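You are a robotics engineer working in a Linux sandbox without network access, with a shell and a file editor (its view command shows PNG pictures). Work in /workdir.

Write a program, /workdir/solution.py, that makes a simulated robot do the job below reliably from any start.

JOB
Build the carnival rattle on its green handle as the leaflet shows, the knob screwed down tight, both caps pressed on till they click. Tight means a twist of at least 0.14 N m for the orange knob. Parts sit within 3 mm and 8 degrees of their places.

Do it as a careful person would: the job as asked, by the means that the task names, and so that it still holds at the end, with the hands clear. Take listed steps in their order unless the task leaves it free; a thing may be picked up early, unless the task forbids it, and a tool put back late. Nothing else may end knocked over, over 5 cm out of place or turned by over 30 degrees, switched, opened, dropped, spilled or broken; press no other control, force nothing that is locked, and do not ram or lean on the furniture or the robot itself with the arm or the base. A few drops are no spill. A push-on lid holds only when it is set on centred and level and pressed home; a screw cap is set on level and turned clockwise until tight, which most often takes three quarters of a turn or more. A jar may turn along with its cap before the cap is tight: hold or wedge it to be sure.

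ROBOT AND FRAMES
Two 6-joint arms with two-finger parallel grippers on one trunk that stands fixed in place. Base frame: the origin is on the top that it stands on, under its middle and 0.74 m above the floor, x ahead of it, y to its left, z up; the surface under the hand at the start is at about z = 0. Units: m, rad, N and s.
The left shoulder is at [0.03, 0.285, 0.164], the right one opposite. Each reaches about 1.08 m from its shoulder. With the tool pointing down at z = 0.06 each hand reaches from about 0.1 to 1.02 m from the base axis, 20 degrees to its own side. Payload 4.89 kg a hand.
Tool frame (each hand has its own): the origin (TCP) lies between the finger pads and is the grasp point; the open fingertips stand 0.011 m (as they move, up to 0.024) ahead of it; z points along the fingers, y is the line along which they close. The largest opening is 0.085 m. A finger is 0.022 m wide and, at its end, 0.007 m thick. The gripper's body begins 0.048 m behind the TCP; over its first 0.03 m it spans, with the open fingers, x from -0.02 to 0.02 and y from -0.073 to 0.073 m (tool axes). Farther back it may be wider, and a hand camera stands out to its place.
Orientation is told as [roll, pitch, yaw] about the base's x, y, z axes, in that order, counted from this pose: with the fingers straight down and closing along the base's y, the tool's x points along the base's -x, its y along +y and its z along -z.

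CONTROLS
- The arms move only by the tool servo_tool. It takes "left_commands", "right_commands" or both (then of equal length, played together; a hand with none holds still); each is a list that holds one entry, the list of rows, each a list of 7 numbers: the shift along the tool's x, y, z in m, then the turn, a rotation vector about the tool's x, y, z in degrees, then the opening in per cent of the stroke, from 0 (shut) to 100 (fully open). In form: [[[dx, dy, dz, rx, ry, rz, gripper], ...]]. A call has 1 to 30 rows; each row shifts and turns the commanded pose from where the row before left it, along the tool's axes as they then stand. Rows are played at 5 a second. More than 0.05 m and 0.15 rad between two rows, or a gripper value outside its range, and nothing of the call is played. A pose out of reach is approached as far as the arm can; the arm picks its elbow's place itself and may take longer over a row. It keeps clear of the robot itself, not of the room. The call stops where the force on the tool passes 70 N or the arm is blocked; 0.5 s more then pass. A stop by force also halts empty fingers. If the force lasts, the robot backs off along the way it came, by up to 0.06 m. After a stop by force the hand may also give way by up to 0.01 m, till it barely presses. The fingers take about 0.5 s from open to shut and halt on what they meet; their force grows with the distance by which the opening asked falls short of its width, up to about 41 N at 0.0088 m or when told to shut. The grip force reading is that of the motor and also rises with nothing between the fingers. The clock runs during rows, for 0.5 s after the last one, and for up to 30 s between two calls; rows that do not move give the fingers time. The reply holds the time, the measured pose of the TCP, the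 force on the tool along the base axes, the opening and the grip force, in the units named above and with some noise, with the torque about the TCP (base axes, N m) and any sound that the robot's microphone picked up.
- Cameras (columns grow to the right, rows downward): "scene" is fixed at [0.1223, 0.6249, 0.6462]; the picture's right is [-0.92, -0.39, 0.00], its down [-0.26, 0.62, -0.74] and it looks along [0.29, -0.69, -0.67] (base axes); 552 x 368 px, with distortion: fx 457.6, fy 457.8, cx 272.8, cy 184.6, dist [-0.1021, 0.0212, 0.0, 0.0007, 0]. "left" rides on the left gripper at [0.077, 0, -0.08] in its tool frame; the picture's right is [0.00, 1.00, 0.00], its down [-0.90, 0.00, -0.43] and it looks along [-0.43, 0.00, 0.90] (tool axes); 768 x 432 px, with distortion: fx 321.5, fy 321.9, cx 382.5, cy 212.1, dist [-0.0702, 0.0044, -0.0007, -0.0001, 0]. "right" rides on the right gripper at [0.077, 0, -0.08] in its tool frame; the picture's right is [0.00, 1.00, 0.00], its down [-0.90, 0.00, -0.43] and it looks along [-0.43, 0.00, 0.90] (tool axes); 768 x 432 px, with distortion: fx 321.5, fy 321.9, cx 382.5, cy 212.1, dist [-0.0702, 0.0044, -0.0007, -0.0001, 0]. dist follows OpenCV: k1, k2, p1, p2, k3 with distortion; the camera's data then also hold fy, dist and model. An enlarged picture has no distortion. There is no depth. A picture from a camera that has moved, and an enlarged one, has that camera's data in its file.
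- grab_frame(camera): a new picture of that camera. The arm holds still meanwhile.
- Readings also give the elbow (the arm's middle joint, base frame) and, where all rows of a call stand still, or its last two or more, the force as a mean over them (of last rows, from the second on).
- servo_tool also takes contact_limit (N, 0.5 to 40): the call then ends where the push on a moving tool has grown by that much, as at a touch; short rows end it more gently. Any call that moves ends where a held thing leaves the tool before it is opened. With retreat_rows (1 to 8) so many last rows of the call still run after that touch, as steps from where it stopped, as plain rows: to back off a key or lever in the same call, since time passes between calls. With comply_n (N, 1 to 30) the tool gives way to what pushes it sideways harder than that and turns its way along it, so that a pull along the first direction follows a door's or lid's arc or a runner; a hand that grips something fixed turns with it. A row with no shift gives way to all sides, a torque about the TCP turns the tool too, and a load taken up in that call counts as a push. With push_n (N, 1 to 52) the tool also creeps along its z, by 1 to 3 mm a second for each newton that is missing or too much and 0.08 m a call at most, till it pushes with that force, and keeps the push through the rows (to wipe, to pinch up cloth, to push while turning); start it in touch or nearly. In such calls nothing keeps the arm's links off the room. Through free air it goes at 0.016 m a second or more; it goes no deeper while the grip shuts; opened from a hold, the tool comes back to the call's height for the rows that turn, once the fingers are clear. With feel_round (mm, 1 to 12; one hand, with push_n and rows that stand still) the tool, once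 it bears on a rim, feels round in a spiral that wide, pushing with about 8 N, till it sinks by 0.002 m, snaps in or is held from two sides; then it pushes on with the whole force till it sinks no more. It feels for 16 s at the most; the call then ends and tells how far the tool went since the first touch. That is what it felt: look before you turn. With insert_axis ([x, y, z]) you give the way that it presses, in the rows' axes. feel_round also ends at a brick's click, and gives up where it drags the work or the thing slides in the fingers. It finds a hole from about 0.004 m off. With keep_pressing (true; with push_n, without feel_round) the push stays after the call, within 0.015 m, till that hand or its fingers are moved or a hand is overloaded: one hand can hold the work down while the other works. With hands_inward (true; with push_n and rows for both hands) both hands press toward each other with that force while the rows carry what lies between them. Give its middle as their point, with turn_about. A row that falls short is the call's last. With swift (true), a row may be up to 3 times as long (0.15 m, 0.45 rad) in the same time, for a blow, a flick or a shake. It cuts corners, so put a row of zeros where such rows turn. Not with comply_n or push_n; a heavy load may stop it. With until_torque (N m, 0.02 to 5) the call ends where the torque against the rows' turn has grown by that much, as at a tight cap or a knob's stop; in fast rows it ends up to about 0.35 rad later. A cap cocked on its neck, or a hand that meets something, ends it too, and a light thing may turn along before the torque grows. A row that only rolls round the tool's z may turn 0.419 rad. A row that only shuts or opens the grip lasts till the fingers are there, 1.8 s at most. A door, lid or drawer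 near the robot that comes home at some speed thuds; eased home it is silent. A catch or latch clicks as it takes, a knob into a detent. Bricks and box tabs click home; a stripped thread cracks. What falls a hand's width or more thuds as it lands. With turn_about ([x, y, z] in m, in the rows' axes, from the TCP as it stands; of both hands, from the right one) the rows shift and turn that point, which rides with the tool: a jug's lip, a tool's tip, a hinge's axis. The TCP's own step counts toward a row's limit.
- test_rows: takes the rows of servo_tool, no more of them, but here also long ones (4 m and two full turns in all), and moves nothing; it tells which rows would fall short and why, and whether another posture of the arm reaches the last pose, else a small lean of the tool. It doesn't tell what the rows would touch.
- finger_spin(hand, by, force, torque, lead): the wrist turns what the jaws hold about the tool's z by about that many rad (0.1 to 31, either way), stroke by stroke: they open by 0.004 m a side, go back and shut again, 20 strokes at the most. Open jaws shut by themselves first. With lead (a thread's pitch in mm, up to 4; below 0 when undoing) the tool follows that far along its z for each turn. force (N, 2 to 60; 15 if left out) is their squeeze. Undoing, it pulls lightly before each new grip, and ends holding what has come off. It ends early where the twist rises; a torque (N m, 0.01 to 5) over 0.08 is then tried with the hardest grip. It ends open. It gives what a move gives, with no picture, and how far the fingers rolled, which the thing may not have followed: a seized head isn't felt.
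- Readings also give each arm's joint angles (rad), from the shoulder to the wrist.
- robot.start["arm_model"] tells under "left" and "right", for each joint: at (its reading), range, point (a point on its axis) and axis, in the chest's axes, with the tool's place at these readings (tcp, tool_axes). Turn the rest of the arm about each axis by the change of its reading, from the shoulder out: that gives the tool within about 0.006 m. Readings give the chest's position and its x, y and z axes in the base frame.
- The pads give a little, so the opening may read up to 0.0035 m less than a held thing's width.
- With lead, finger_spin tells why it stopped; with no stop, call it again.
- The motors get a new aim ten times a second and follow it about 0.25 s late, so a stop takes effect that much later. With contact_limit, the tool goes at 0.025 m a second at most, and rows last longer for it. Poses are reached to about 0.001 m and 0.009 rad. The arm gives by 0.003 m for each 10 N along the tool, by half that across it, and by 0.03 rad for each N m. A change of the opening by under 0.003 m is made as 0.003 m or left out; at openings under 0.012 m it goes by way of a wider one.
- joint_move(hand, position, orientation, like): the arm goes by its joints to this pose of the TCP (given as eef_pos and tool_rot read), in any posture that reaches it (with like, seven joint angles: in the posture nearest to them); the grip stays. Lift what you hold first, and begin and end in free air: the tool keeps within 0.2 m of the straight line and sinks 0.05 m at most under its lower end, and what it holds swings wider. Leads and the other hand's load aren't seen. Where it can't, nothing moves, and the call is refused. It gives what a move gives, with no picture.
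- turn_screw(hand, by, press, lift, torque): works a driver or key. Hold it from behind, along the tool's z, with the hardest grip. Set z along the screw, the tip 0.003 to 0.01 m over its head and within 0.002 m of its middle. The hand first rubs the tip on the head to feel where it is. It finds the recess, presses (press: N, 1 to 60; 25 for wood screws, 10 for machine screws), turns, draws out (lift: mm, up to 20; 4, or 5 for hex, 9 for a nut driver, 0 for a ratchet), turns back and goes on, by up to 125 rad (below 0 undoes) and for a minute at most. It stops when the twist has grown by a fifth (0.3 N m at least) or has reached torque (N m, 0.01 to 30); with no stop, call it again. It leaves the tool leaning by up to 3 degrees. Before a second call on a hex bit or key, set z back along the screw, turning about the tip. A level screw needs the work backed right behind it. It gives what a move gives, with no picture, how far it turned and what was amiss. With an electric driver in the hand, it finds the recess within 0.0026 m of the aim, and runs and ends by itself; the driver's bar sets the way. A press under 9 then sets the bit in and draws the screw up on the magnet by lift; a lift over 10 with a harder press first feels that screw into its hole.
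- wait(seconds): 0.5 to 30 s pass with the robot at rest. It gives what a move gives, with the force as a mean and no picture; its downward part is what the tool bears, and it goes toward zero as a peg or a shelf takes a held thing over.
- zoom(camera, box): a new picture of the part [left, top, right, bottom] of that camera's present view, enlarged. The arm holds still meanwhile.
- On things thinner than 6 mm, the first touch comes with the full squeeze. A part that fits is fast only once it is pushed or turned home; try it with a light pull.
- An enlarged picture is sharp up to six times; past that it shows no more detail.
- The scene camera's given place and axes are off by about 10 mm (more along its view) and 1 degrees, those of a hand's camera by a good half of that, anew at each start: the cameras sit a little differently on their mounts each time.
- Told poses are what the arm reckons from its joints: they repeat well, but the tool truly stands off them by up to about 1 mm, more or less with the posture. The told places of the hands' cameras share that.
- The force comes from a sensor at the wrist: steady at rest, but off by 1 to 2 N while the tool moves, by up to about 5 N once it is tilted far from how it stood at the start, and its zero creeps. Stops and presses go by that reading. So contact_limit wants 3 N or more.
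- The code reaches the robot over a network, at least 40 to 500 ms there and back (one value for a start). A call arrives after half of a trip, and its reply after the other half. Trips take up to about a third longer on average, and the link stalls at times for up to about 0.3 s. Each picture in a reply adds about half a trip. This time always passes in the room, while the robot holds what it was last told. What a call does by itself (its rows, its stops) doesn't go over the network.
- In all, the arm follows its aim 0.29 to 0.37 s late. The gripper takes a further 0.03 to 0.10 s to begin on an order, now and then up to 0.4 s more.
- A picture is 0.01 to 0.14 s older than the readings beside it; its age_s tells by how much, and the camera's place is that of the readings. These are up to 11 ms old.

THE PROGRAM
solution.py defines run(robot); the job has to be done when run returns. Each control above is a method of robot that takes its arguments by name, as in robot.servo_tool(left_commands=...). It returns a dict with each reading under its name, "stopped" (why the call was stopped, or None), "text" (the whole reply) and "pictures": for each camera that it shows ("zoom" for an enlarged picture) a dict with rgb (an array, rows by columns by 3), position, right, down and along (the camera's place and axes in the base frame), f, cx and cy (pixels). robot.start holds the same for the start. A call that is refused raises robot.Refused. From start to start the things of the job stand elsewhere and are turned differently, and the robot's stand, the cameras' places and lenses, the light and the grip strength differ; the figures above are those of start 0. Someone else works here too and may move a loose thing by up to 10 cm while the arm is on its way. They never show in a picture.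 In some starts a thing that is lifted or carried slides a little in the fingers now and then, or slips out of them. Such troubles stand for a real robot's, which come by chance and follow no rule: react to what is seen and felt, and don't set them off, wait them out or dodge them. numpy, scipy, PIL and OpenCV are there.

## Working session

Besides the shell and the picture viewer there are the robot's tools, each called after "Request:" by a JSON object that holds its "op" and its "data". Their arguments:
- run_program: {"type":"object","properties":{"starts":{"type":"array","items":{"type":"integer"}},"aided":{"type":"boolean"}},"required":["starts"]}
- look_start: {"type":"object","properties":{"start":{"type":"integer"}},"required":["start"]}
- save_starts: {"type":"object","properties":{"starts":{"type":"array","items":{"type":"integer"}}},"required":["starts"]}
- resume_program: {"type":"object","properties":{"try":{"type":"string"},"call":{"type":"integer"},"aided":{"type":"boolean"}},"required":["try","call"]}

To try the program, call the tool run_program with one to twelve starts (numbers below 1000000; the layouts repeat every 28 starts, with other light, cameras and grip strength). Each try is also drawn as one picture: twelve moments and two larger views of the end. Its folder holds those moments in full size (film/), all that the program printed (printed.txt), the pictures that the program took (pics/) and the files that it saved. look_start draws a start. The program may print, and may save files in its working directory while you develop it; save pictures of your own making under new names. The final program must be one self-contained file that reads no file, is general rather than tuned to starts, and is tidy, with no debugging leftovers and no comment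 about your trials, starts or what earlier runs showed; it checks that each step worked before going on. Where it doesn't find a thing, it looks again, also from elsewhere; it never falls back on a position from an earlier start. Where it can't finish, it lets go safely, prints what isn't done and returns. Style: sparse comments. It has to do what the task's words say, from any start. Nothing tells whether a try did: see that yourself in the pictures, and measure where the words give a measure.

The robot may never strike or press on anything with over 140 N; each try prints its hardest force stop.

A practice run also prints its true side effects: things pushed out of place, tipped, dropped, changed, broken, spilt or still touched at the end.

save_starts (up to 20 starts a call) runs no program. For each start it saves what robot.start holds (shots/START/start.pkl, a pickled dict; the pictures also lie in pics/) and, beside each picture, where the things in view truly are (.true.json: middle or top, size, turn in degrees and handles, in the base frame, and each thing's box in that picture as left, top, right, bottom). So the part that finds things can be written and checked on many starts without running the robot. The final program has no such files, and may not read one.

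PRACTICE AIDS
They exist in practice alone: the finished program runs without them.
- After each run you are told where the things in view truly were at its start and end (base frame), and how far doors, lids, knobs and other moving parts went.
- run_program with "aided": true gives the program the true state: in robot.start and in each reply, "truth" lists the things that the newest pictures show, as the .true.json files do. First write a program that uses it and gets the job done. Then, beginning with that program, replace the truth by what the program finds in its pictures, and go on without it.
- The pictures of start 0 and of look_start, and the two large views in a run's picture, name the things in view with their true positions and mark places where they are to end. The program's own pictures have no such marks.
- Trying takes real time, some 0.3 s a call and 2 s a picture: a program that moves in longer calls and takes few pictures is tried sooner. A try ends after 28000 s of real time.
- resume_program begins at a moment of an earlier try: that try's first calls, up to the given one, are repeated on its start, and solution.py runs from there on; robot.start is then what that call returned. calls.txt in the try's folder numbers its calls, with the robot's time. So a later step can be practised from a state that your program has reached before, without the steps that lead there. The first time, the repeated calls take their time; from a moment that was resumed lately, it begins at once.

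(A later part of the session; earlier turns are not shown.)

```bash
cd /workdir; cat > show_truth.py <<'E'
import json,sys,glob,pickle
import numpy as np
def load(s):
    d={}
    for c in ['scene','left','right']:
        t=json.load(open(f'shots/{s}/pics/000_{c}.true.json'))
        for th in t['things']:
            d[(th['name'],tuple(th['centre']))]=th
    return list(d.values())
if __name__=='__main__':
  names=set()
  for s in sys.argv[1:]:
    T=load(s)
    st=pickle.load(open(f'shots/{s}/start.pkl','rb'))
    ref=[t for t in T if t['name']=='thin wooden tongue']
    if ref: H=np.array(ref[0]['centre'][:2])+[-0.13,0.055]
    else:
        ref=[t for t in T if t['name']=='red checked side plate']; H=np.array(ref[0]['centre'][:2])+[-0.13,0.243]
    o=f'{s} H={H.round(3)} yaw={ref[0]["yaw"]} chest={st["chest position"]} L={st["left_eef_pos"]} R={st["right_eef_pos"]}\n    '
    for t in T:
        names.add(t['name'])
        if t['name'] in('yellow cog','purple slotted block','orange knob','pink cap','rattle leaflet'):
            o+=f" {t['name'].split()[-1]}({t['centre'][0]-H[0]:.3f},{t['centre'][1]-H[1]:.3f},z{t['centre'][2]},y{t['yaw']:.0f}{',TILT%d'%t['tilt'] if t['tilt'] else ''})"
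    print(o)
  print(names)
E
python3 show_truth.py $(seq 0 30)
```

```text
0 H=[ 0.238 -0.015] yaw=-90.0 chest=[-0.0, -0.0001, 0.1641] L=[0.5311, 0.1782, 0.3277] R=[0.5129, -0.2274, 0.3698]
     cog(0.050,-0.076,z0.023,y-177) block(0.031,0.243,z0.023,y-84) knob(0.081,-0.233,z0.02,y16) cap(0.109,0.017,z0.017,y171) cap(0.078,0.017,z0.017,y161) leaflet(0.311,0.024,z0.133,y-92)
1 H=[0.288 0.135] yaw=-90.0 chest=[-0.0, -0.0001, 0.1642] L=[0.4693, 0.4452, 0.3604] R=[0.4717, -0.0539, 0.3893]
     cog(0.064,0.042,z0.023,y-134) block(0.018,0.177,z0.023,y103) knob(0.062,-0.038,z0.02,y-142) cap(0.024,-0.149,z0.017,y174) cap(0.056,-0.152,z0.017,y-61) leaflet(0.316,-0.014,z0.133,y-93)
2 H=[0.288 0.035] yaw=-90.0 chest=[0.0002, 0.0, 0.164] L=[0.4614, 0.1126, 0.3706] R=[0.5025, -0.2491, 0.3702]
     cog(0.000,0.139,z0.023,y-131) block(0.191,-0.075,z0.019,y-90,TILT26) knob(0.051,-0.118,z0.02,y52) cap(0.062,0.021,z0.017,y154) cap(-0.005,-0.245,z0.017,y-90) leaflet(0.329,0.035,z0.133,y-93)
3 H=[ 0.288 -0.015] yaw=-90.0 chest=[0.0001, 0.0, 0.164] L=[0.534, 0.1736, 0.3768] R=[0.6516, -0.3874, 0.3138]
     cog(0.002,0.109,z0.023,y-89) block(0.060,0.198,z0.023,y108) knob(-0.009,-0.089,z0.02,y-10) cap(-0.029,0.060,z0.017,y-109) cap(0.091,-0.012,z0.017,y-173) leaflet(0.315,-0.041,z0.133,y-86)
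4 H=[0.288 0.035] yaw=-90.0 chest=[0.0002, -0.0001, 0.164] L=[0.4952, 0.2639, 0.2923] R=[0.5467, -0.1265, 0.3417]
     cog(-0.032,0.129,z0.023,y-95) block(-0.015,0.207,z0.023,y-140) knob(0.076,-0.026,z0.02,y80) cap(0.065,-0.089,z0.017,y-14) cap(-0.004,-0.080,z0.017,y54) leaflet(0.312,0.020,z0.133,y-92)
5 H=[ 0.238 -0.015] yaw=-90.0 chest=[-0.0, 0.0, 0.1641] L=[0.5529, 0.2238, 0.3868] R=[0.51, -0.2341, 0.3925]
     cog(0.061,0.010,z0.023,y30) block(0.091,0.259,z0.019,y49,TILT17) knob(0.079,-0.048,z0.02,y-154) cap(-0.026,-0.179,z0.017,y-179) leaflet(0.328,0.027,z0.133,y-85)
6 H=[ 0.188 -0.015] yaw=-90.0 chest=[0.0, 0.0001, 0.164] L=[0.5463, 0.1287, 0.3532] R=[0.5894, -0.3391, 0.3057]
     cog(0.011,0.096,z0.023,y-122) knob(-0.034,-0.257,z0.02,y106) cap(0.061,0.102,z0.017,y155) cap(0.098,-0.085,z0.017,y-166) leaflet(0.321,-0.144,z0.133,y-83)
7 H=[0.288 0.035] yaw=-90.0 chest=[0.0002, -0.0001, 0.1638] L=[0.5515, 0.102, 0.3037] R=[0.4744, -0.2996, 0.3738]
     cog(-0.013,0.140,z0.023,y123) block(0.172,-0.049,z0.023,y11) knob(-0.017,-0.152,z0.02,y168) cap(0.025,-0.243,z0.017,y-56) cap(0.007,-0.211,z0.017,y-14) leaflet(0.323,-0.150,z0.133,y-87)
8 H=[0.238 0.035] yaw=-90.0 chest=[0.0, 0.0001, 0.164] L=[0.5032, 0.248, 0.3792] R=[0.5734, -0.2684, 0.3302]
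     block(-0.006,0.166,z0.023,y69) knob(0.002,-0.184,z0.02,y-124) cap(0.066,-0.009,z0.017,y-122) cap(0.079,-0.071,z0.017,y10) leaflet(0.347,-0.080,z0.133,y-90)
9 H=[0.288 0.035] yaw=-90.0 chest=[0.0001, 0.0, 0.164] L=[0.5903, 0.288, 0.3384] R=[0.538, -0.1591, 0.3275]
     cog(-0.020,-0.057,z0.023,y-46) block(0.043,0.208,z0.023,y159) knob(0.051,-0.050,z0.02,y139) cap(0.077,-0.159,z0.017,y166) cap(0.105,-0.070,z0.017,y-147) leaflet(0.328,-0.128,z0.133,y-90)
10 H=[0.288 0.035] yaw=-90.0 chest=[0.0002, -0.0001, 0.164] L=[0.5403, 0.1529, 0.3261] R=[0.5154, -0.2226, 0.3147]
     cog(-0.034,0.105,z0.023,y23) block(-0.045,0.190,z0.023,y35) knob(0.014,-0.173,z0.02,y174) cap(-0.034,-0.154,z0.017,y-54) cap(-0.030,-0.191,z0.017,y35) leaflet(0.340,-0.111,z0.133,y-89)
11 H=[0.288 0.035] yaw=-90.0 chest=[0.0, -0.0, 0.164] L=[0.5318, 0.1786, 0.3691] R=[0.5676, -0.1747, 0.3374]
     cog(-0.026,0.086,z0.023,y108) block(0.027,0.185,z0.023,y37) knob(0.088,-0.082,z0.02,y-104) cap(-0.013,-0.144,z0.017,y-119) cap(0.013,-0.194,z0.017,y-177) leaflet(0.316,0.040,z0.133,y-95)
12 H=[0.288 0.135] yaw=-90.0 chest=[-0.0, 0.0001, 0.1642] L=[0.4482, 0.4335, 0.3467] R=[0.3851, 0.0472, 0.3433]
     cog(0.077,-0.017,z0.023,y-2) block(-0.003,0.219,z0.023,y-107) knob(0.044,-0.089,z0.02,y-103) cap(0.013,0.089,z0.017,y94) cap(-0.035,0.080,z0.017,y35) leaflet(0.311,0.024,z0.133,y-91)
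13 H=[0.288 0.085] yaw=-90.0 chest=[-0.0, 0.0, 0.1639] L=[0.5399, 0.3946, 0.3901] R=[0.5551, -0.0804, 0.3663]
     cog(0.007,0.083,z0.023,y-132) block(0.025,0.209,z0.023,y109) knob(-0.015,-0.068,z0.02,y-106) leaflet(0.328,-0.019,z0.133,y-89)
14 H=[0.288 0.035] yaw=-90.0 chest=[-0.0, 0.0002, 0.1638] L=[0.552, 0.2513, 0.298] R=[0.5862, -0.2913, 0.3114]
     cog(-0.030,0.052,z0.023,y-117) block(-0.052,0.158,z0.023,y58) knob(0.090,-0.089,z0.02,y4) cap(0.045,0.008,z0.017,y-89) cap(-0.024,-0.167,z0.017,y-74) leaflet(0.322,-0.044,z0.133,y-83)
15 H=[ 0.238 -0.015] yaw=-90.0 chest=[-0.0001, 0.0001, 0.1641] L=[0.4614, 0.1118, 0.3804] R=[0.5208, -0.2084, 0.332]
     cog(-0.003,0.144,z0.023,y-118) block(0.064,0.238,z0.023,y-132) knob(0.055,-0.055,z0.02,y-20) cap(-0.021,-0.239,z0.017,y-123) cap(0.096,-0.113,z0.017,y88) leaflet(0.322,-0.010,z0.133,y-85)
16 H=[0.288 0.035] yaw=-90.0 chest=[-0.0001, 0.0001, 0.164] L=[0.5073, 0.2413, 0.3276] R=[0.5388, -0.157, 0.3793]
     cog(0.007,0.073,z0.023,y-170) block(0.061,0.192,z0.023,y34) knob(0.039,-0.063,z0.02,y-71) cap(0.047,-0.008,z0.017,y-144) cap(0.035,-0.158,z0.017,y96) leaflet(0.336,-0.024,z0.133,y-93)
17 H=[0.288 0.035] yaw=-90.0 chest=[-0.0001, 0.0, 0.1639] L=[0.5779, 0.1779, 0.3306] R=[0.5307, -0.183, 0.3952]
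     cog(0.000,-0.186,z0.023,y-138) block(0.053,0.235,z0.023,y26) knob(-0.020,-0.264,z0.02,y-79) cap(0.081,-0.090,z0.017,y61) leaflet(0.328,-0.120,z0.133,y-88)
18 H=[ 0.238 -0.015] yaw=-90.0 chest=[0.0002, 0.0001, 0.1641] L=[0.4568, 0.1299, 0.3876] R=[0.4679, -0.31, 0.3912]
     cog(-0.015,0.079,z0.023,y-62) block(0.072,0.238,z0.023,y-157) knob(-0.003,-0.200,z0.02,y135) cap(0.070,0.063,z0.017,y-90) cap(0.001,-0.076,z0.017,y94) leaflet(0.340,-0.069,z0.133,y-89)
19 H=[ 0.238 -0.015] yaw=-90.0 chest=[0.0, -0.0001, 0.164] L=[0.5321, 0.1783, 0.2964] R=[0.4855, -0.2814, 0.3703]
     cog(0.079,0.002,z0.023,y-28) block(0.015,0.162,z0.023,y27) knob(0.082,-0.085,z0.02,y168) cap(-0.020,0.101,z0.017,y-130) leaflet(0.332,0.035,z0.133,y-89)
20 H=[ 0.188 -0.015] yaw=-90.0 chest=[-0.0001, 0.0001, 0.1641] L=[0.4573, 0.1283, 0.3925] R=[0.5334, -0.3276, 0.3646]
     cog(0.063,0.028,z0.023,y26) block(-0.010,0.200,z0.023,y-157) knob(0.073,-0.066,z0.02,y-137) leaflet(0.326,0.014,z0.133,y-87)
21 H=[0.288 0.035] yaw=-90.0 chest=[-0.0001, -0.0001, 0.164] L=[0.5563, 0.2941, 0.3307] R=[0.5185, -0.2142, 0.2991]
     cog(0.069,-0.029,z0.023,y-115) block(0.065,0.192,z0.023,y-104) knob(0.062,-0.126,z0.02,y96) cap(0.053,-0.084,z0.017,y-48) cap(-0.022,-0.058,z0.017,y162) leaflet(0.339,-0.106,z0.133,y-89)
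22 H=[ 0.238 -0.015] yaw=-90.0 chest=[0.0002, -0.0001, 0.164] L=[0.5413, 0.1472, 0.301] R=[0.5113, -0.2306, 0.2982]
     cog(0.038,-0.243,z0.023,y124) block(-0.005,0.245,z0.023,y-64) knob(0.061,-0.130,z0.02,y-40) cap(0.100,-0.086,z0.017,y-19) leaflet(0.313,-0.065,z0.133,y-94)
23 H=[0.288 0.135] yaw=-90.0 chest=[-0.0003, 0.0001, 0.1639] L=[0.4935, 0.4253, 0.3975] R=[0.5564, -0.0723, 0.3668]
     cog(-0.027,-0.178,z0.023,y-53) block(-0.022,0.172,z0.023,y-11) knob(0.048,-0.083,z0.02,y125) cap(-0.032,-0.091,z0.017,y-91) cap(0.060,-0.254,z0.017,y-52) leaflet(0.338,0.026,z0.133,y-92)
24 H=[ 0.238 -0.065] yaw=-90.0 chest=[-0.0, 0.0001, 0.1641] L=[0.5604, 0.0185, 0.3238] R=[0.577, -0.5543, 0.3294]
     cog(0.073,0.009,z0.023,y4) block(-0.021,0.188,z0.023,y-154) knob(0.096,-0.099,z0.02,y-155) leaflet(0.321,0.029,z0.133,y-84)
25 H=[ 0.238 -0.065] yaw=-90.0 chest=[0.0, 0.0001, 0.1641] L=[0.5542, 0.0867, 0.3405] R=[0.4563, -0.3978, 0.3306]
     cog(0.020,0.082,z0.023,y-113) block(0.043,0.262,z0.019,y-126,TILT16) knob(0.087,-0.069,z0.02,y-170) cap(-0.029,-0.032,z0.017,y-162) cap(-0.034,-0.207,z0.017,y14) leaflet(0.316,-0.051,z0.133,y-87)
26 H=[ 0.238 -0.015] yaw=-90.0 chest=[0.0, 0.0001, 0.164] L=[0.5258, 0.1957, 0.3737] R=[0.4928, -0.2685, 0.2955]
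     cog(0.086,0.025,z0.023,y179) block(0.041,0.213,z0.023,y-25) knob(0.096,-0.124,z0.02,y-173) cap(0.057,-0.118,z0.017,y-4) cap(0.107,-0.066,z0.017,y48) leaflet(0.336,-0.051,z0.133,y-89)
27 H=[0.288 0.035] yaw=-90.0 chest=[0.0002, 0.0001, 0.164] L=[0.5192, 0.2123, 0.3388] R=[0.6079, -0.3517, 0.3655]
     cog(-0.020,-0.164,z0.023,y-132) block(-0.036,0.102,z0.023,y15) knob(0.047,-0.097,z0.02,y151) cap(-0.019,-0.062,z0.017,y-35) cap(-0.023,-0.231,z0.017,y2) leaflet(0.325,-0.047,z0.133,y-84)
28 H=[ 0.238 -0.015] yaw=-90.0 chest=[-0.0001, 0.0003, 0.1641] L=[0.5489, 0.1174, 0.3331] R=[0.5075, -0.2387, 0.3769]
     cog(0.050,-0.076,z0.023,y-177) block(0.031,0.243,z0.023,y-84) knob(0.081,-0.233,z0.02,y16) cap(0.109,0.017,z0.017,y171) leaflet(0.311,0.024,z0.133,y-92)
29 H=[0.288 0.135] yaw=-90.0 chest=[-0.0001, 0.0001, 0.1639] L=[0.4373, 0.4372, 0.3393] R=[0.5614, -0.007, 0.3356]
     cog(0.064,0.042,z0.023,y-134) block(0.018,0.177,z0.023,y103) knob(0.062,-0.038,z0.02,y-142) cap(0.024,-0.149,z0.017,y174) cap(0.056,-0.152,z0.017,y-61) leaflet(0.316,-0.014,z0.133,y-93)
30 H=[0.288 0.035] yaw=-90.0 chest=[-0.0, 0.0001, 0.1639] L=[0.5495, 0.1149, 0.3305] R=[0.5084, -0.3764, 0.3919]
     cog(0.000,0.139,z0.023,y-131) block(0.191,-0.075,z0.019,y-89,TILT26) knob(0.051,-0.118,z0.02,y52) cap(0.062,0.021,z0.017,y155) leaflet(0.329,0.035,z0.133,y-93)
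{'purple slotted block', 'orange knob', 'thin wooden tongue', 'pink cap', 'white washer', 'rattle leaflet', 'rattle handle', 'rattle work board', 'folded teal t-shirt', 'shirt basket', 'red checked side plate', 'teal painting t-shirt', 'blue side plate', 'yellow cog'}
```

```bash
mkdir -p /workdir/dev; cd /workdir; cat > dev/base0.py <<'E'
import numpy as np, cv2, pickle
from scipy.spatial.transform import Rotation as Rot
R0=np.diag([-1.,1.,-1.])
def rot_of(rpy): return Rot.from_euler('xyz',rpy).as_matrix()@R0
def down(yaw=0,pitch=0,roll=0): return Rot.from_euler('z',yaw,degrees=True).as_matrix()@rot_of(np.radians([roll,pitch,0]))
class Arm:
    def __init__(s,robot,name):
        s.robot=robot;s.name=name;s.last=robot.start;s.grip=100.
        s.read(robot.start)
    def read(s,r):
        s.last=r
        s.p=np.array(r[s.name+'_eef_pos']);s.R=rot_of(r[s.name+'_tool_rot'])
        s.F=np.array(r[s.name+'_wrist_force']);s.w=r[s.name+'_grip_width']
        return r
    def rows(s,p,R,p0,R0_,step=0.04,turn=0.13,n=None):
        rv=Rot.from_matrix(R0_.T@R).as_rotvec()
        if n is None: n=max(1,int(np.ceil(max(np.linalg.norm(p-p0)/step,np.linalg.norm(rv)/turn))))
        out=[];Rc=R0_
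        for i in range(n):
            out.append([*(Rc.T@((p-p0)/n)),*np.degrees(rv/n),s.grip]);Rc=Rc@Rot.from_rotvec(rv/n).as_matrix()
        return [[float(x) for x in r] for r in out]
    def send(s,rows,**k):
        for i in range(0,len(rows),30):
            r=s.read(s.robot.servo_tool(**{s.name+'_commands':[rows[i:i+30]]},**k))
            if r['stopped']: print('STOP',s.name,r['stopped']);break
        return r
    def move(s,p,R=None,step=0.04,**k):
        R=s.R if R is None else R
        r=s.send(s.rows(np.array(p,float),R,s.p,s.R,step),**k)
        print(s.name,'move',np.round(p,4),'err mm',np.round((s.p-p)*1e3,1),np.round(np.degrees(Rot.from_matrix(s.R@R.T).as_rotvec()),2),'F',s.F,'t',r['time_s'],list(r['pictures']))
        return r
E
cat dev/base0.py - > solution.py <<'E'
def run(robot):
    print([m for m in dir(robot) if not m.startswith('_')])
    L=Arm(robot,'left');Rr=Arm(robot,'right')
    H=np.array([0.238,-0.015,0])
    r=Rr.move([0.36,-0.42,0.33],down())
    print(r['text'])
    L.move([0.36,0.17,0.33],down())
    L.move([0.36,0.0,0.30],down(0,-25))
    r=robot.grab_frame(camera='left');print(r['text'],r.keys())
    for b in [(150,50,400,190),(380,50,630,190),(150,170,400,310),(380,170,630,310)]:
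        r=robot.zoom(camera='left',box=list(b))
    print(r['text'],r.keys(),{a:(b if a!='rgb' else b.shape) for a,b in r['pictures']['zoom'].items()})
    L.move([0.30,0.12,0.3],down(0,15))
    robot.grab_frame(camera='left')
    L.move([0.30,-0.1,0.3],down(0,15))
    robot.grab_frame(camera='left')
    robot.grab_frame(camera='scene')
E
```

```text
(no output)
```

Request:
{"op": "run_program", "data": {"starts": [0], "aided": true}}

```text
start 0: the program ran to its end; ended at 13 s after 13 calls; force stops 0; side effects: none; picture: runs/003_start0/film.png
truly, at the start (base frame, m): blue side plate middle [0.368, 0.122, 0.04], turned -90.0 degrees; yellow cog middle [0.288, -0.091, 0.023], turned -177.0 degrees; purple slotted block middle [0.269, 0.228, 0.023], turned -84.0 degrees; thin wooden tongue middle [0.368, -0.07, 0.026], turned -90.0 degrees; red checked side plate middle [0.368, -0.258, 0.022], turned -90.0 degrees; white washer middle [0.298, -0.205, 0.021], turned -90.0 degrees; orange knob middle [0.319, -0.248, 0.02], turned 16.0 degrees; pink cap middle [0.347, 0.002, 0.017], turned 171.0 degrees; pink cap middle [0.316, 0.002, 0.017], turned 161.0 degrees; rattle leaflet middle [0.549, 0.009, 0.133], turned -92.0 degrees; rattle handle middle [0.238, -0.015, 0.082], turned -90.0 degrees
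truly, at the end (base frame, m): blue side plate middle [0.368, 0.122, 0.04], turned -90.0 degrees; yellow cog middle [0.288, -0.091, 0.023], turned -177.0 degrees; purple slotted block middle [0.269, 0.228, 0.023], turned -84.0 degrees; thin wooden tongue middle [0.368, -0.07, 0.026], turned -90.0 degrees; red checked side plate middle [0.368, -0.258, 0.022], turned -90.0 degrees; white washer middle [0.298, -0.205, 0.021], turned -90.0 degrees; orange knob middle [0.319, -0.248, 0.02], turned 16.0 degrees; pink cap middle [0.347, 0.002, 0.017], turned 171.0 degrees; pink cap middle [0.316, 0.002, 0.017], turned 161.0 degrees; rattle handle middle [0.238, -0.015, 0.082], turned -90.0 degrees; rattle work board middle [0.293, -0.07, 0.05], turned -90.0 degrees; rattle leaflet middle [0.549, 0.009, 0.133], turned -92.0 degrees; teal painting t-shirt middle [0.52, -0.564, 0.036], its own corners (two of the hem, then the upper outer ends) [[0.599, -0.56, 0.005], [0.527, -0.568, 0.005], [0.471, -0.466, 0.005], [0.575, -0.641, 0.005]], the middle of its top edge [0.436, -0.541, 0.009], 20% lying open; folded teal t-shirt middle [0.263, -0.605, 0.031], turned -89.0 degrees; shirt basket middle [0.523, -0.555, 0.045], turned 90.0 degrees; folded teal t-shirt middle [0.273, -0.601, 0.01], turned -91.0 degrees
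['Refused', 'start']
right move [ 0.36 -0.42  0.33] err mm [0.1 0.3 0.4] [0.11 0.   0.  ] F [0.5 0.9 1. ] t 2.2 []
time_s: 2.2
left_eef_pos: [0.5311, 0.1782, 0.3277]
left_tool_rot: [-0.002, -0.002, 0.0]
left_wrist_force: [-0.3, -0.2, 0.0]
left_wrist_torque: [0.02, -0.04, 0.0]
left_grip_width: 0.0852
left_gripper_force: 0.0
left_joint angles: [0.218, 0.049, 0.0, 1.571, 1.62, 1.569, 0.218]
left_elbow: [0.0791, 0.409, 0.5887]
right_eef_pos: [0.3601, -0.4197, 0.3304]
right_tool_rot: [0.002, 0.0, 0.0]
right_wrist_force: [0.5, 0.9, 1.0]
right_wrist_torque: [-0.13, 0.08, 0.0]
right_grip_width: 0.0852
right_gripper_force: 0.1
right_joint angles: [-0.464, -0.546, 0.0, 2.002, 1.454, 1.569, -0.464]
right_elbow: [-0.1338, -0.3151, 0.527]
right joints allow a turn about the tool's z of: [3.491, -2.443]
chest position: [-0.0, -0.0001, 0.1641]
chest axes: [[1.0, -0.0001, 0.0], [0.0001, 1.0, 0.0], [0.0, 0.0, 1.0]]
left move [0.36 0.17 0.33] err mm [0.  0.1 0.3] [-0.11 -0.11 -0.  ] F [ 0.  -0.2 -0.4] t 4.3 []
left move [0.36 0.   0.3 ] err mm [-0.3 -0.2 -0.5] [ 0.1   0.42 -0.07] F [-1.1  1.1 -0.3] t 6.2 []
taken dict_keys(['stopped', 'text', 'taken', 'truth', 'pictures'])
2.91 times; it has an f, cx and cy of its own dict_keys(['stopped', 'text', '2.91 times; it has an f, cx and cy of its own', 'truth', 'pictures']) {'position': array([2.556e-01, 1.000e-04, 3.411e-01]), 'right': array([-0.0012,  1.    ,  0.0011]), 'down': array([ 6.418e-01, -1.000e-04,  7.669e-01]), 'along': array([ 0.7669,  0.0016, -0.6418]), 'f': 937.0, 'cx': 7.3, 'cy': 130.9, 'age_s': 0.092, 'rgb': (435, 768, 3)}
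left move [0.3  0.12 0.3 ] err mm [ 0.   0.2 -0.1] [ 0.   -0.27  0.11] F [ 0.3 -0.5 -0.4] t 9.8 []
left move [ 0.3 -0.1  0.3] err mm [-0.6  0.2 -0.6] [ 0.11  0.07 -0.14] F [ 0.5  0.  -0.2] t 12.2 []
```

```bash
cd /workdir; ls -R runs/003_start0; cat runs/003_start0/calls.txt
```

```text
runs/003_start0:
calls.txt
film
film.png
pics
printed.txt
solution.py

runs/003_start0/film:
00_0s.png
01_0s.png
02_6s.png
03_6s.png
04_6s.png
05_12s.png
06_12s.png
07_13s.png
08_13s.png
09_13s.png
10_13s.png
11_13s.png

runs/003_start0/pics:
000_left.json
000_left.png
000_right.json
000_right.png
000_scene.json
000_scene.png
005_left.json
005_left.png
006_zoom.json
006_zoom.png
007_zoom.json
007_zoom.png
008_zoom.json
008_zoom.png
009_zoom.json
009_zoom.png
011_left.json
011_left.png
014_left.json
014_left.png
015_scene.json
015_scene.png
1 2.2 s servo_tool
2 4.3 s servo_tool
3 6.2 s servo_tool
4 6.4 s grab_frame
5 6.7 s zoom
6 7.0 s zoom
7 7.3 s zoom
8 7.6 s zoom
9 9.8 s servo_tool
10 10.0 s grab_frame
11 12.2 s servo_tool
12 12.4 s grab_frame
13 12.7 s grab_frame
```

View /workdir/runs/003_start0/film.png

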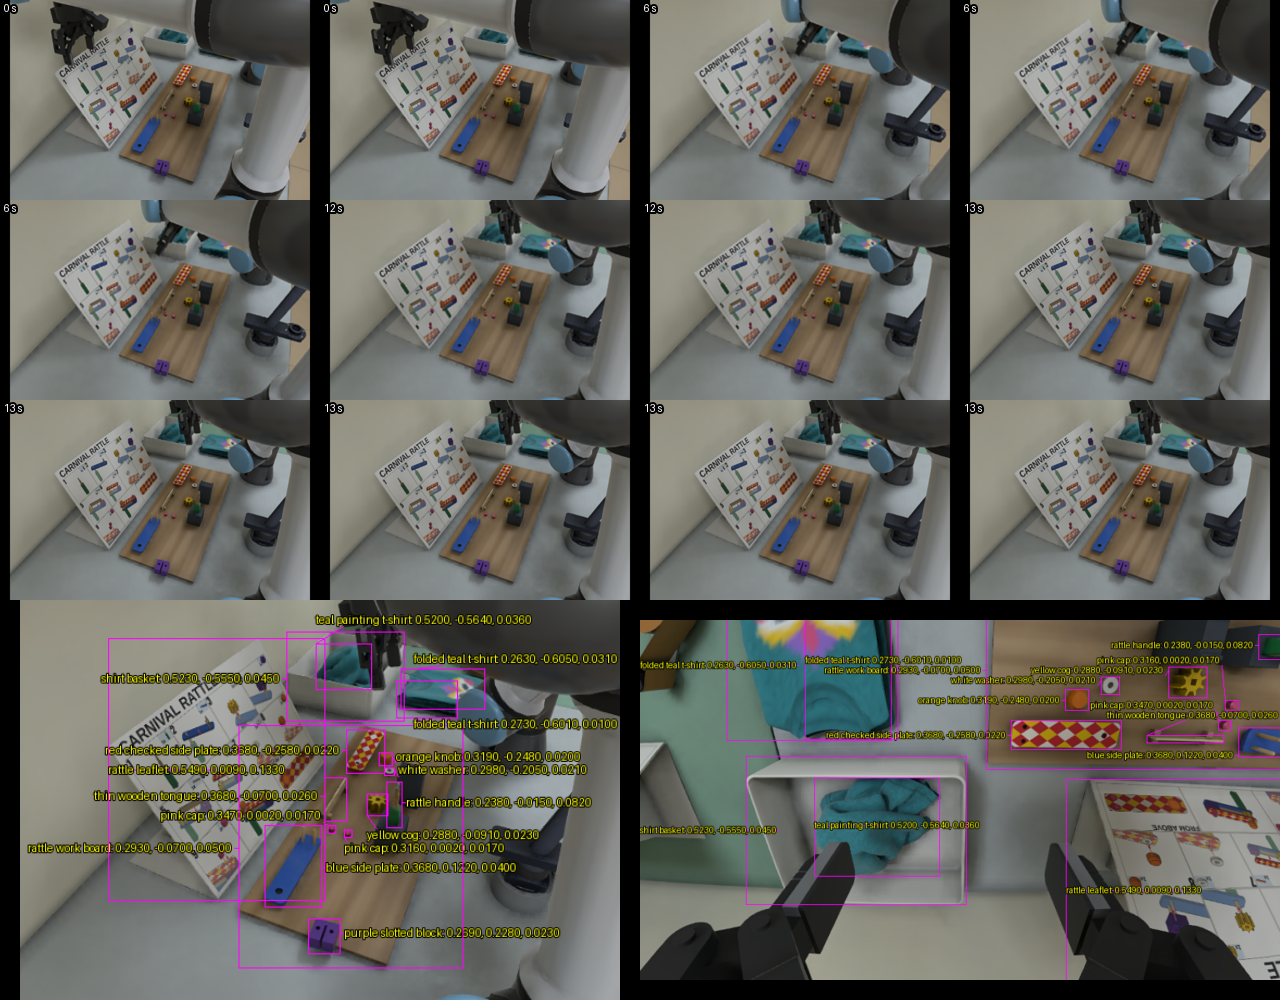

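```bash
cd /workdir; cat > dev/mont.py <<'E'
import sys
from PIL import Image, ImageDraw
def mont(files,out='/tmp/m.png',cols=2,rot=0,scale=1,label=True):
    ims=[Image.open(f).convert('RGB') for f in files]
    if rot: ims=[i.rotate(rot,expand=True) for i in ims]
    if scale!=1: ims=[i.resize((int(i.width*scale),int(i.height*scale)),Image.LANCZOS) for i in ims]
    W=max(i.width for i in ims);H=max(i.height for i in ims)
    rows=(len(ims)+cols-1)//cols
    im=Image.new('RGB',(W*cols,H*rows))
    for k,i in enumerate(ims):
        if label: ImageDraw.Draw(i).text((3,3),'/'.join(files[k].split('/')[-3::2]),fill=(255,255,0))
        im.paste(i,((k%cols)*W,(k//cols)*H))
    im.save(out)
if __name__=='__main__':
    import argparse
    a=argparse.ArgumentParser();a.add_argument('f',nargs='+');a.add_argument('-c',type=int,default=2);a.add_argument('-r',type=int,default=0);a.add_argument('-s',type=float,default=1);a.add_argument('-o',default='/tmp/m.png')
    a=a.parse_args();mont(a.f,a.o,a.c,a.r,a.s)
E
P=runs/003_start0/pics; python3 dev/mont.py $P/005_left.png $P/011_left.png $P/009_zoom.png $P/008_zoom.png $P/007_zoom.png $P/006_zoom.png -r 180
```

```text
(no output)
```

View /tmp/m.png

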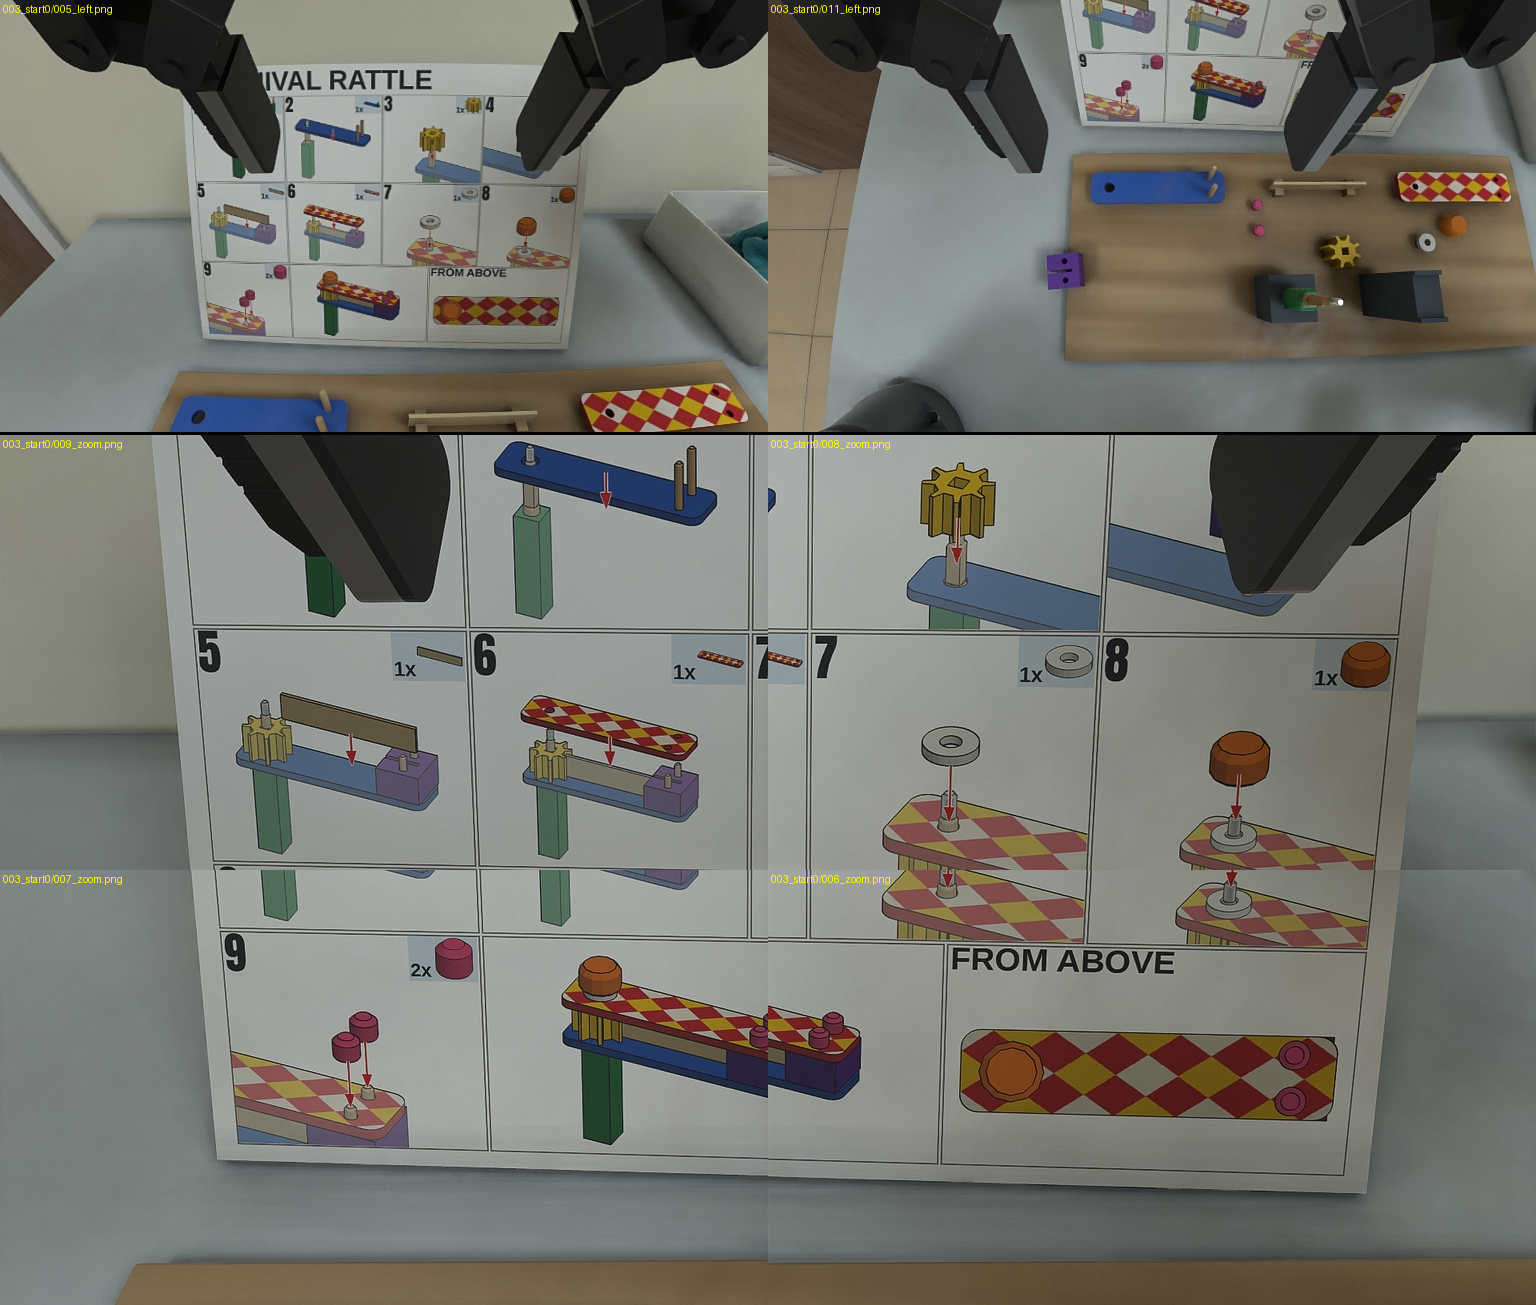

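```bash
cd /workdir; cat >> dev/base0.py <<'E'
def project(pic,P):
    d=np.atleast_2d(P)-pic['position']
    x=d@pic['right']/(d@pic['along']);y=d@pic['down']/(d@pic['along'])
    if 'dist' in pic:
        k1,k2,p1,p2,k3=pic['dist'];r2=x*x+y*y;g=1+k1*r2+k2*r2*r2+k3*r2**3
        x,y=x*g+2*p1*x*y+p2*(r2+2*x*x),y*g+p1*(r2+2*y*y)+2*p2*x*y
    return np.stack([pic['f']*x+pic['cx'],pic.get('fy',pic['f'])*y+pic['cy']],1)
CAM=np.array([0.077,0,-0.08])
def cam_now(arm):
    pic=dict(arm.robot.start['pictures'][arm.name]);st=arm.robot.start
    R=rot_of(st[arm.name+'_tool_rot']);p=np.array(st[arm.name+'_eef_pos'])
    T=arm.R@R.T
    pic['position']=arm.p+T@(pic['position']-p)
    for k in('right','down','along'): pic[k]=T@pic[k]
    return pic
def zoom_at(arm,P,w=128,h=None):
    h=h or w*432/768
    u,v=project(cam_now(arm),np.array(P))[0]
    u=np.clip(u,w/2,768-w/2);v=np.clip(v,h/2,432-h/2)
    return arm.robot.zoom(camera=arm.name,box=[int(u-w/2),int(v-h/2),int(u+w/2),int(v+h/2)])
def aim(P,R,d):
    "tcp place that puts P on the camera's axis at distance d"
    al=R@np.array([-0.43,0,0.903])
    return np.array(P)-d*al-R@CAM
E
cat dev/base0.py - > solution.py <<'E'
def run(robot):
    L=Arm(robot,'left');Rr=Arm(robot,'right')
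    H=np.array([0.238,-0.015,0])
    r=Rr.move([0.36,-0.52,0.33],down())
    L.move([0.36,0.17,0.33],down())
    L.move([0.36,-0.12,0.33],down(0,-35))
    zoom_at(L,[0.57,-0.13,0.19],140)
    L.move([0.36,0.12,0.33],down(0,-35))
    zoom_at(L,[0.57,0.13,0.19],200)
    V=down(0,25.5)
    for P,d,w in [([0.269,0.228,0.035],0.16,180),([0.368,0.122,0.025],0.2,330),([0.368,-0.07,0.03],0.2,260),([0.288,-0.091,0.035],0.24,128),([0.238,-0.015,0.13],0.17,128),([0.238,-0.135,0.1],0.19,200),([0.368,-0.258,0.025],0.2,330),([0.305,-0.225,0.025],0.2,160)]:
        p=aim(P,V,d)
        L.move([L.p[0],L.p[1],0.25],V);L.move([p[0],p[1],0.25],V)
        L.move(p,V);r=zoom_at(L,P,w);print(r['truth'])
    L.move([L.p[0],L.p[1],0.25],V)
    V=down(0,-10)
    for P,d,w in [([0.238,-0.015,0.11],0.2,220),([0.238,-0.135,0.07],0.23,220),([0.368,-0.07,0.03],0.25,220),([0.368,0.122,0.025],0.25,280),([0.33,0.0,0.02],0.25,128),([0.305,-0.225,0.025],0.25,128)]:
        p=aim(P,V,d)
        L.move([L.p[0],L.p[1],0.25],V);L.move([p[0],p[1],0.25],V)
        L.move(p,V);r=zoom_at(L,P,w)
E
```

```text
(no output)
```

Request:
{"op": "run_program", "data": {"starts": [0], "aided": true}}

```text
start 0: the program ran to its end; ended at 84 s after 63 calls; force stops 0; side effects: none; picture: runs/004_start0/film.png
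truly, at the start (base frame, m): blue side plate middle [0.368, 0.122, 0.04], turned -90.0 degrees; yellow cog middle [0.288, -0.091, 0.023], turned -177.0 degrees; purple slotted block middle [0.269, 0.228, 0.023], turned -84.0 degrees; thin wooden tongue middle [0.368, -0.07, 0.026], turned -90.0 degrees; red checked side plate middle [0.368, -0.258, 0.022], turned -90.0 degrees; white washer middle [0.298, -0.205, 0.021], turned -90.0 degrees; orange knob middle [0.319, -0.248, 0.02], turned 16.0 degrees; pink cap middle [0.347, 0.002, 0.017], turned 171.0 degrees; pink cap middle [0.316, 0.002, 0.017], turned 161.0 degrees; rattle leaflet middle [0.549, 0.009, 0.133], turned -92.0 degrees; rattle handle middle [0.238, -0.015, 0.082], turned -90.0 degrees
truly, at the end (base frame, m): blue side plate middle [0.368, 0.122, 0.04], turned -90.0 degrees; yellow cog middle [0.288, -0.091, 0.023], turned -177.0 degrees; purple slotted block middle [0.269, 0.228, 0.023], turned -84.0 degrees; thin wooden tongue middle [0.368, -0.07, 0.026], turned -90.0 degrees; red checked side plate middle [0.368, -0.258, 0.022], turned -90.0 degrees; white washer middle [0.298, -0.205, 0.021], turned -90.0 degrees; orange knob middle [0.319, -0.248, 0.02], turned 16.0 degrees; pink cap middle [0.347, 0.002, 0.017], turned 171.0 degrees; pink cap middle [0.316, 0.002, 0.017], turned 161.0 degrees; rattle handle middle [0.238, -0.015, 0.082], turned -90.0 degrees; rattle work board middle [0.293, -0.07, 0.05], turned -90.0 degrees; folded teal t-shirt middle [0.263, -0.605, 0.031], turned -89.0 degrees; teal painting t-shirt middle [0.52, -0.564, 0.036], its own corners (two of the hem, then the upper outer ends) [[0.599, -0.56, 0.005], [0.527, -0.568, 0.005], [0.471, -0.466, 0.005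], [0.575, -0.641, 0.005]], the middle of its top edge [0.436, -0.541, 0.009], 20% lying open; folded teal t-shirt middle [0.273, -0.601, 0.01], turned -91.0 degrees; shirt basket middle [0.523, -0.555, 0.045], turned 90.0 degrees; rattle leaflet middle [0.549, 0.009, 0.133], turned -92.0 degrees
op_z': 0.115, 'own_corners': [[0.599, -0.56, 0.005], [0.527, -0.568, 0.005], [0.471, -0.466, 0.005], [0.575, -0.641, 0.005]], 'lies_open': 0.2, 'neck': [0.436, -0.541, 0.009]}, {'name': 'folded teal t-shirt', 'centre': [0.273, -0.601, 0.01], 'size': [0.189, 0.229, 0.021], 'yaw': -91.0, 'tilt': 0, 'foot_top_z': [-0.002, 0.022]}, {'name': 'shirt basket', 'centre': [0.523, -0.555, 0.045], 'size': [0.3, 0.23, 0.09], 'yaw': 90.0, 'tilt': 0, 'foot_top_z': [0.0, 0.09]}]
left move [ 0.3405 -0.2247  0.25  ] err mm [ 0.1 -0.5  0.4] [ 0.31 -0.    0.14] F [ 0.7 -0.8 -0.6] t 53.8 []
left move [ 0.3406 -0.2252  0.25  ] err mm [-0.2 -0.3 -0.1] [-0.17  0.14  0.08] F [-0.4 -0.1  0.2] t 55.7 []
left move [ 0.2117 -0.015   0.25  ] err mm [ 0.7  0.9 -0.6] [-0.28 -0.14 -0.05] F [-0.1  0.3  0. ] t 58.0 []
left move [ 0.2117 -0.015   0.2075] err mm [0.3 0.2 0.1] [ 0.28  0.2  -0.47] F [-0.2 -0.2  0.4] t 59.3 []
left move [ 0.212  -0.0148  0.25  ] err mm [-0.1  0.  -0.1] [0.17 0.2  0.03] F [-0.3 -0.1 -0.2] t 60.9 []
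left move [ 0.1943 -0.135   0.25  ] err mm [ 2.2 15.3 -0.7] [ 0.11 -0.49  0.02] F [-0.6  0.2  0.1] t 62.6 []
left move [ 0.1943 -0.135   0.1919] err mm [ 2.3 15.4 57.6] [ 0.   -0.49  0.  ] F [-0.2  0.1  0.1] t 63.7 []
left move [ 0.1966 -0.1196  0.25  ] err mm [-0.1  0.2  0.7] [-0.23 -0.03  0.07] F [-0.3  0.1  0.3] t 65.1 []
left move [ 0.3127 -0.07    0.25  ] err mm [ 0.3  0.  -0.8] [ 0.06  0.43 -0.1 ] F [-0.4  0.3  0. ] t 66.7 []
left move [ 0.3127 -0.07    0.1682] err mm [0.5 0.4 0.6] [ 0.   -0.31  0.  ] F [-0.1  0.3  0.3] t 68.2 []
left move [ 0.3132 -0.0696  0.25  ] err mm [-0.1 -0.1 -0.5] [0.11 0.2  0.42] F [-0.5  0.3  0.2] t 70.0 []
left move [0.3127 0.122  0.25  ] err mm [ 0.4 -0.8  0.1] [-0.06 -0.08 -0.24] F [-0.3 -0.1 -0.2] t 71.9 []
left move [0.3127 0.122  0.1632] err mm [ 0.   0.7 -0. ] [ 0.17 -0.08 -0.2 ] F [ 0.2 -0.1  0.5] t 73.4 []
left move [0.3127 0.1227 0.25  ] err mm [ 0.  -0.1  0. ] [-0.17  0.2   0.26] F [-0.6 -0.1  0. ] t 75.2 []
left move [0.2747 0.     0.25  ] err mm [-0.2 -0.2  0.2] [ 0.06 -0.2  -0.05] F [ 0.1  0.4 -0.1] t 77.0 []
left move [0.2747 0.     0.1582] err mm [ 0.2  0.  -0.4] [ 0.06 -0.2   0.01] F [-0.3  0.1  0.6] t 78.5 []
left move [0.2749 0.     0.25  ] err mm [0.3 0.  0. ] [-0.23  0.2  -0.04] F [-0.1  0.5 -0.3] t 80.3 []
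left move [ 0.2497 -0.225   0.25  ] err mm [ 0.2  0.  -0.6] [0.39 0.09 0.18] F [-0.1 -0.1  0.5] t 82.4 []
left move [ 0.2497 -0.225   0.1632] err mm [ 0.1 -0.2 72.2] [0.23 0.03 0.15] F [-0.5  0.2  0.2] t 83.5 []
```

```bash
cd /workdir; P=runs/004_start0/pics; Z=($P/*zoom.png); python3 dev/mont.py ${Z[@]:0:8} -r 180;  python3 dev/mont.py ${Z[@]:8:8} -r 180 -o /tmp/m2.png; grep -v '^\[' runs/004_start0/printed.txt | head -32
```

```text
right move [ 0.36 -0.52  0.33] err mm [-0.1  0.2  0.3] [0.23 0.   0.11] F [1.  0.5 0.8] t 2.6 []
left move [0.36 0.17 0.33] err mm [0.5 0.3 0.5] [-0.11 -0.23 -0.  ] F [0.7 0.2 0.2] t 4.5 []
left move [ 0.36 -0.12  0.33] err mm [-1.  -0.7 -0.7] [ 0.24  0.39 -0.18] F [-1.1  1.6 -0.5] t 7.0 []
left move [0.36 0.12 0.33] err mm [-0.7  0.1 -1.3] [-0.23 -0.3   0.24] F [-1.3  1.3  0.6] t 9.6 []
left move [0.3593 0.1201 0.25  ] err mm [ 0.  -0.2  0.9] [ 0.21 -0.    0.07] F [ 0.7 -1.2  0. ] t 12.6 []
left move [0.3042 0.228  0.25  ] err mm [-0.1  0.3 -0.5] [-0.16 -0.12 -0.21] F [ 1.3 -0.7 -0.4] t 14.3 []
left move [0.3042 0.228  0.0897] err mm [-0.3  0.5 -0.3] [ 0.1   0.28 -0.05] F [ 1.3 -0.4 -0.1] t 16.0 []
left move [0.3039 0.2285 0.25  ] err mm [0.  0.  0.2] [ 0. -0.  0.] F [ 1.1 -0.4 -0.5] t 18.2 []
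left move [0.4032 0.122  0.25  ] err mm [-0.7 -0.1 -0.1] [ 0.1  -0.12 -0.05] F [ 0.7 -0.3 -0.7] t 19.9 []
left move [0.4032 0.122  0.1197] err mm [ 0.1 -0.5  0.6] [-0.1  -0.    0.05] F [ 0.8 -0.7  0.1] t 21.6 []
left move [0.4033 0.1215 0.25  ] err mm [0.6 0.6 0.1] [-0.1  -0.18  0.05] F [ 0.8 -0.7 -0.7] t 23.6 []
left move [ 0.4032 -0.07    0.25  ] err mm [-0.1  0.1 -0.2] [ 0.   -0.12  0.  ] F [ 0.7 -0.6 -0.4] t 25.6 []
left move [ 0.4032 -0.07    0.1247] err mm [-0.7  0.  -0.4] [0.   0.11 0.  ] F [ 0.6 -1.2 -0.2] t 27.4 []
left move [ 0.4025 -0.07    0.25  ] err mm [0.3 0.2 0.8] [ 0. -0.  0.] F [ 0.3 -0.6 -1.1] t 29.4 []
left move [ 0.3232 -0.091   0.25  ] err mm [ 0.1  0.  -0.3] [ 0. -0.  0.] F [ 0.4 -1.  -0.8] t 30.9 []
left move [ 0.3232 -0.091   0.1697] err mm [0.2 0.1 0.2] [0.   0.11 0.  ] F [ 0.8 -1.  -0.6] t 32.3 []
left move [ 0.3234 -0.0909  0.25  ] err mm [-0.3 -0.1 -0.3] [ 0. -0.  0.] F [ 0.8 -0.9 -0.9] t 34.1 []
left move [ 0.2732 -0.015   0.25  ] err mm [0.  0.  0.1] [-0.1  -0.    0.05] F [ 1.  -1.1 -0.4] t 35.6 []
left move [ 0.2732 -0.015   0.1947] err mm [-0.4 -0.2  0.1] [ 0.05  0.23 -0.02] F [ 1.3 -0.3  0.2] t 36.9 []
left move [ 0.2728 -0.0152  0.25  ] err mm [0.4 0.  0.4] [ 0. -0.  0.] F [ 0.3 -1.1 -0.4] t 38.5 []
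left move [ 0.2732 -0.135   0.25  ] err mm [ 0.2 -0.2 -0.9] [ 0.21  0.05 -0.1 ] F [ 0.4 -0.3  0. ] t 40.0 []
left move [ 0.2732 -0.135   0.1847] err mm [0.5 0.  0.3] [ 0.1   0.17 -0.05] F [ 1.1 -0.6  0. ] t 41.3 []
left move [ 0.2737 -0.135   0.25  ] err mm [-0.6  0.6  0.6] [-0.26 -0.58  0.06] F [ 0.7 -1.  -0.7] t 42.9 []
left move [ 0.4032 -0.258   0.25  ] err mm [-0.3  0.1 -1.2] [0.15 0.23 0.1 ] F [ 0.6 -0.4 -0.6] t 45.0 []
left move [ 0.4032 -0.258   0.1197] err mm [ 0.4 -0.3  0. ] [0.1  0.23 0.07] F [ 1.  -1.  -0.2] t 46.7 []
left move [ 0.4036 -0.2583  0.25  ] err mm [-0.1  0.5 -0.2] [-0.26 -0.29 -0.16] F [ 0.9 -1.  -0.8] t 48.7 []
left move [ 0.3402 -0.225   0.25  ] err mm [-1.1  0.1  0.1] [-0.16 -0.06  0.07] F [ 0.7 -0.8 -0.6] t 50.1 []
left move [ 0.3402 -0.225   0.1197] err mm [0.3 0.3 0.2] [-0.1   0.11  0.05] F [ 0.7 -1.1 -0.6] t 51.8 []
left move [ 0.3405 -0.2247  0.25  ] err mm [ 0.1 -0.5  0.4] [ 0.31 -0.    0.14] F [ 0.7 -0.8 -0.6] t 53.8 []
left move [ 0.3406 -0.2252  0.25  ] err mm [-0.2 -0.3 -0.1] [-0.17  0.14  0.08] F [-0.4 -0.1  0.2] t 55.7 []
left move [ 0.2117 -0.015   0.25  ] err mm [ 0.7  0.9 -0.6] [-0.28 -0.14 -0.05] F [-0.1  0.3  0. ] t 58.0 []
left move [ 0.2117 -0.015   0.2075] err mm [0.3 0.2 0.1] [ 0.28  0.2  -0.47] F [-0.2 -0.2  0.4] t 59.3 []
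```

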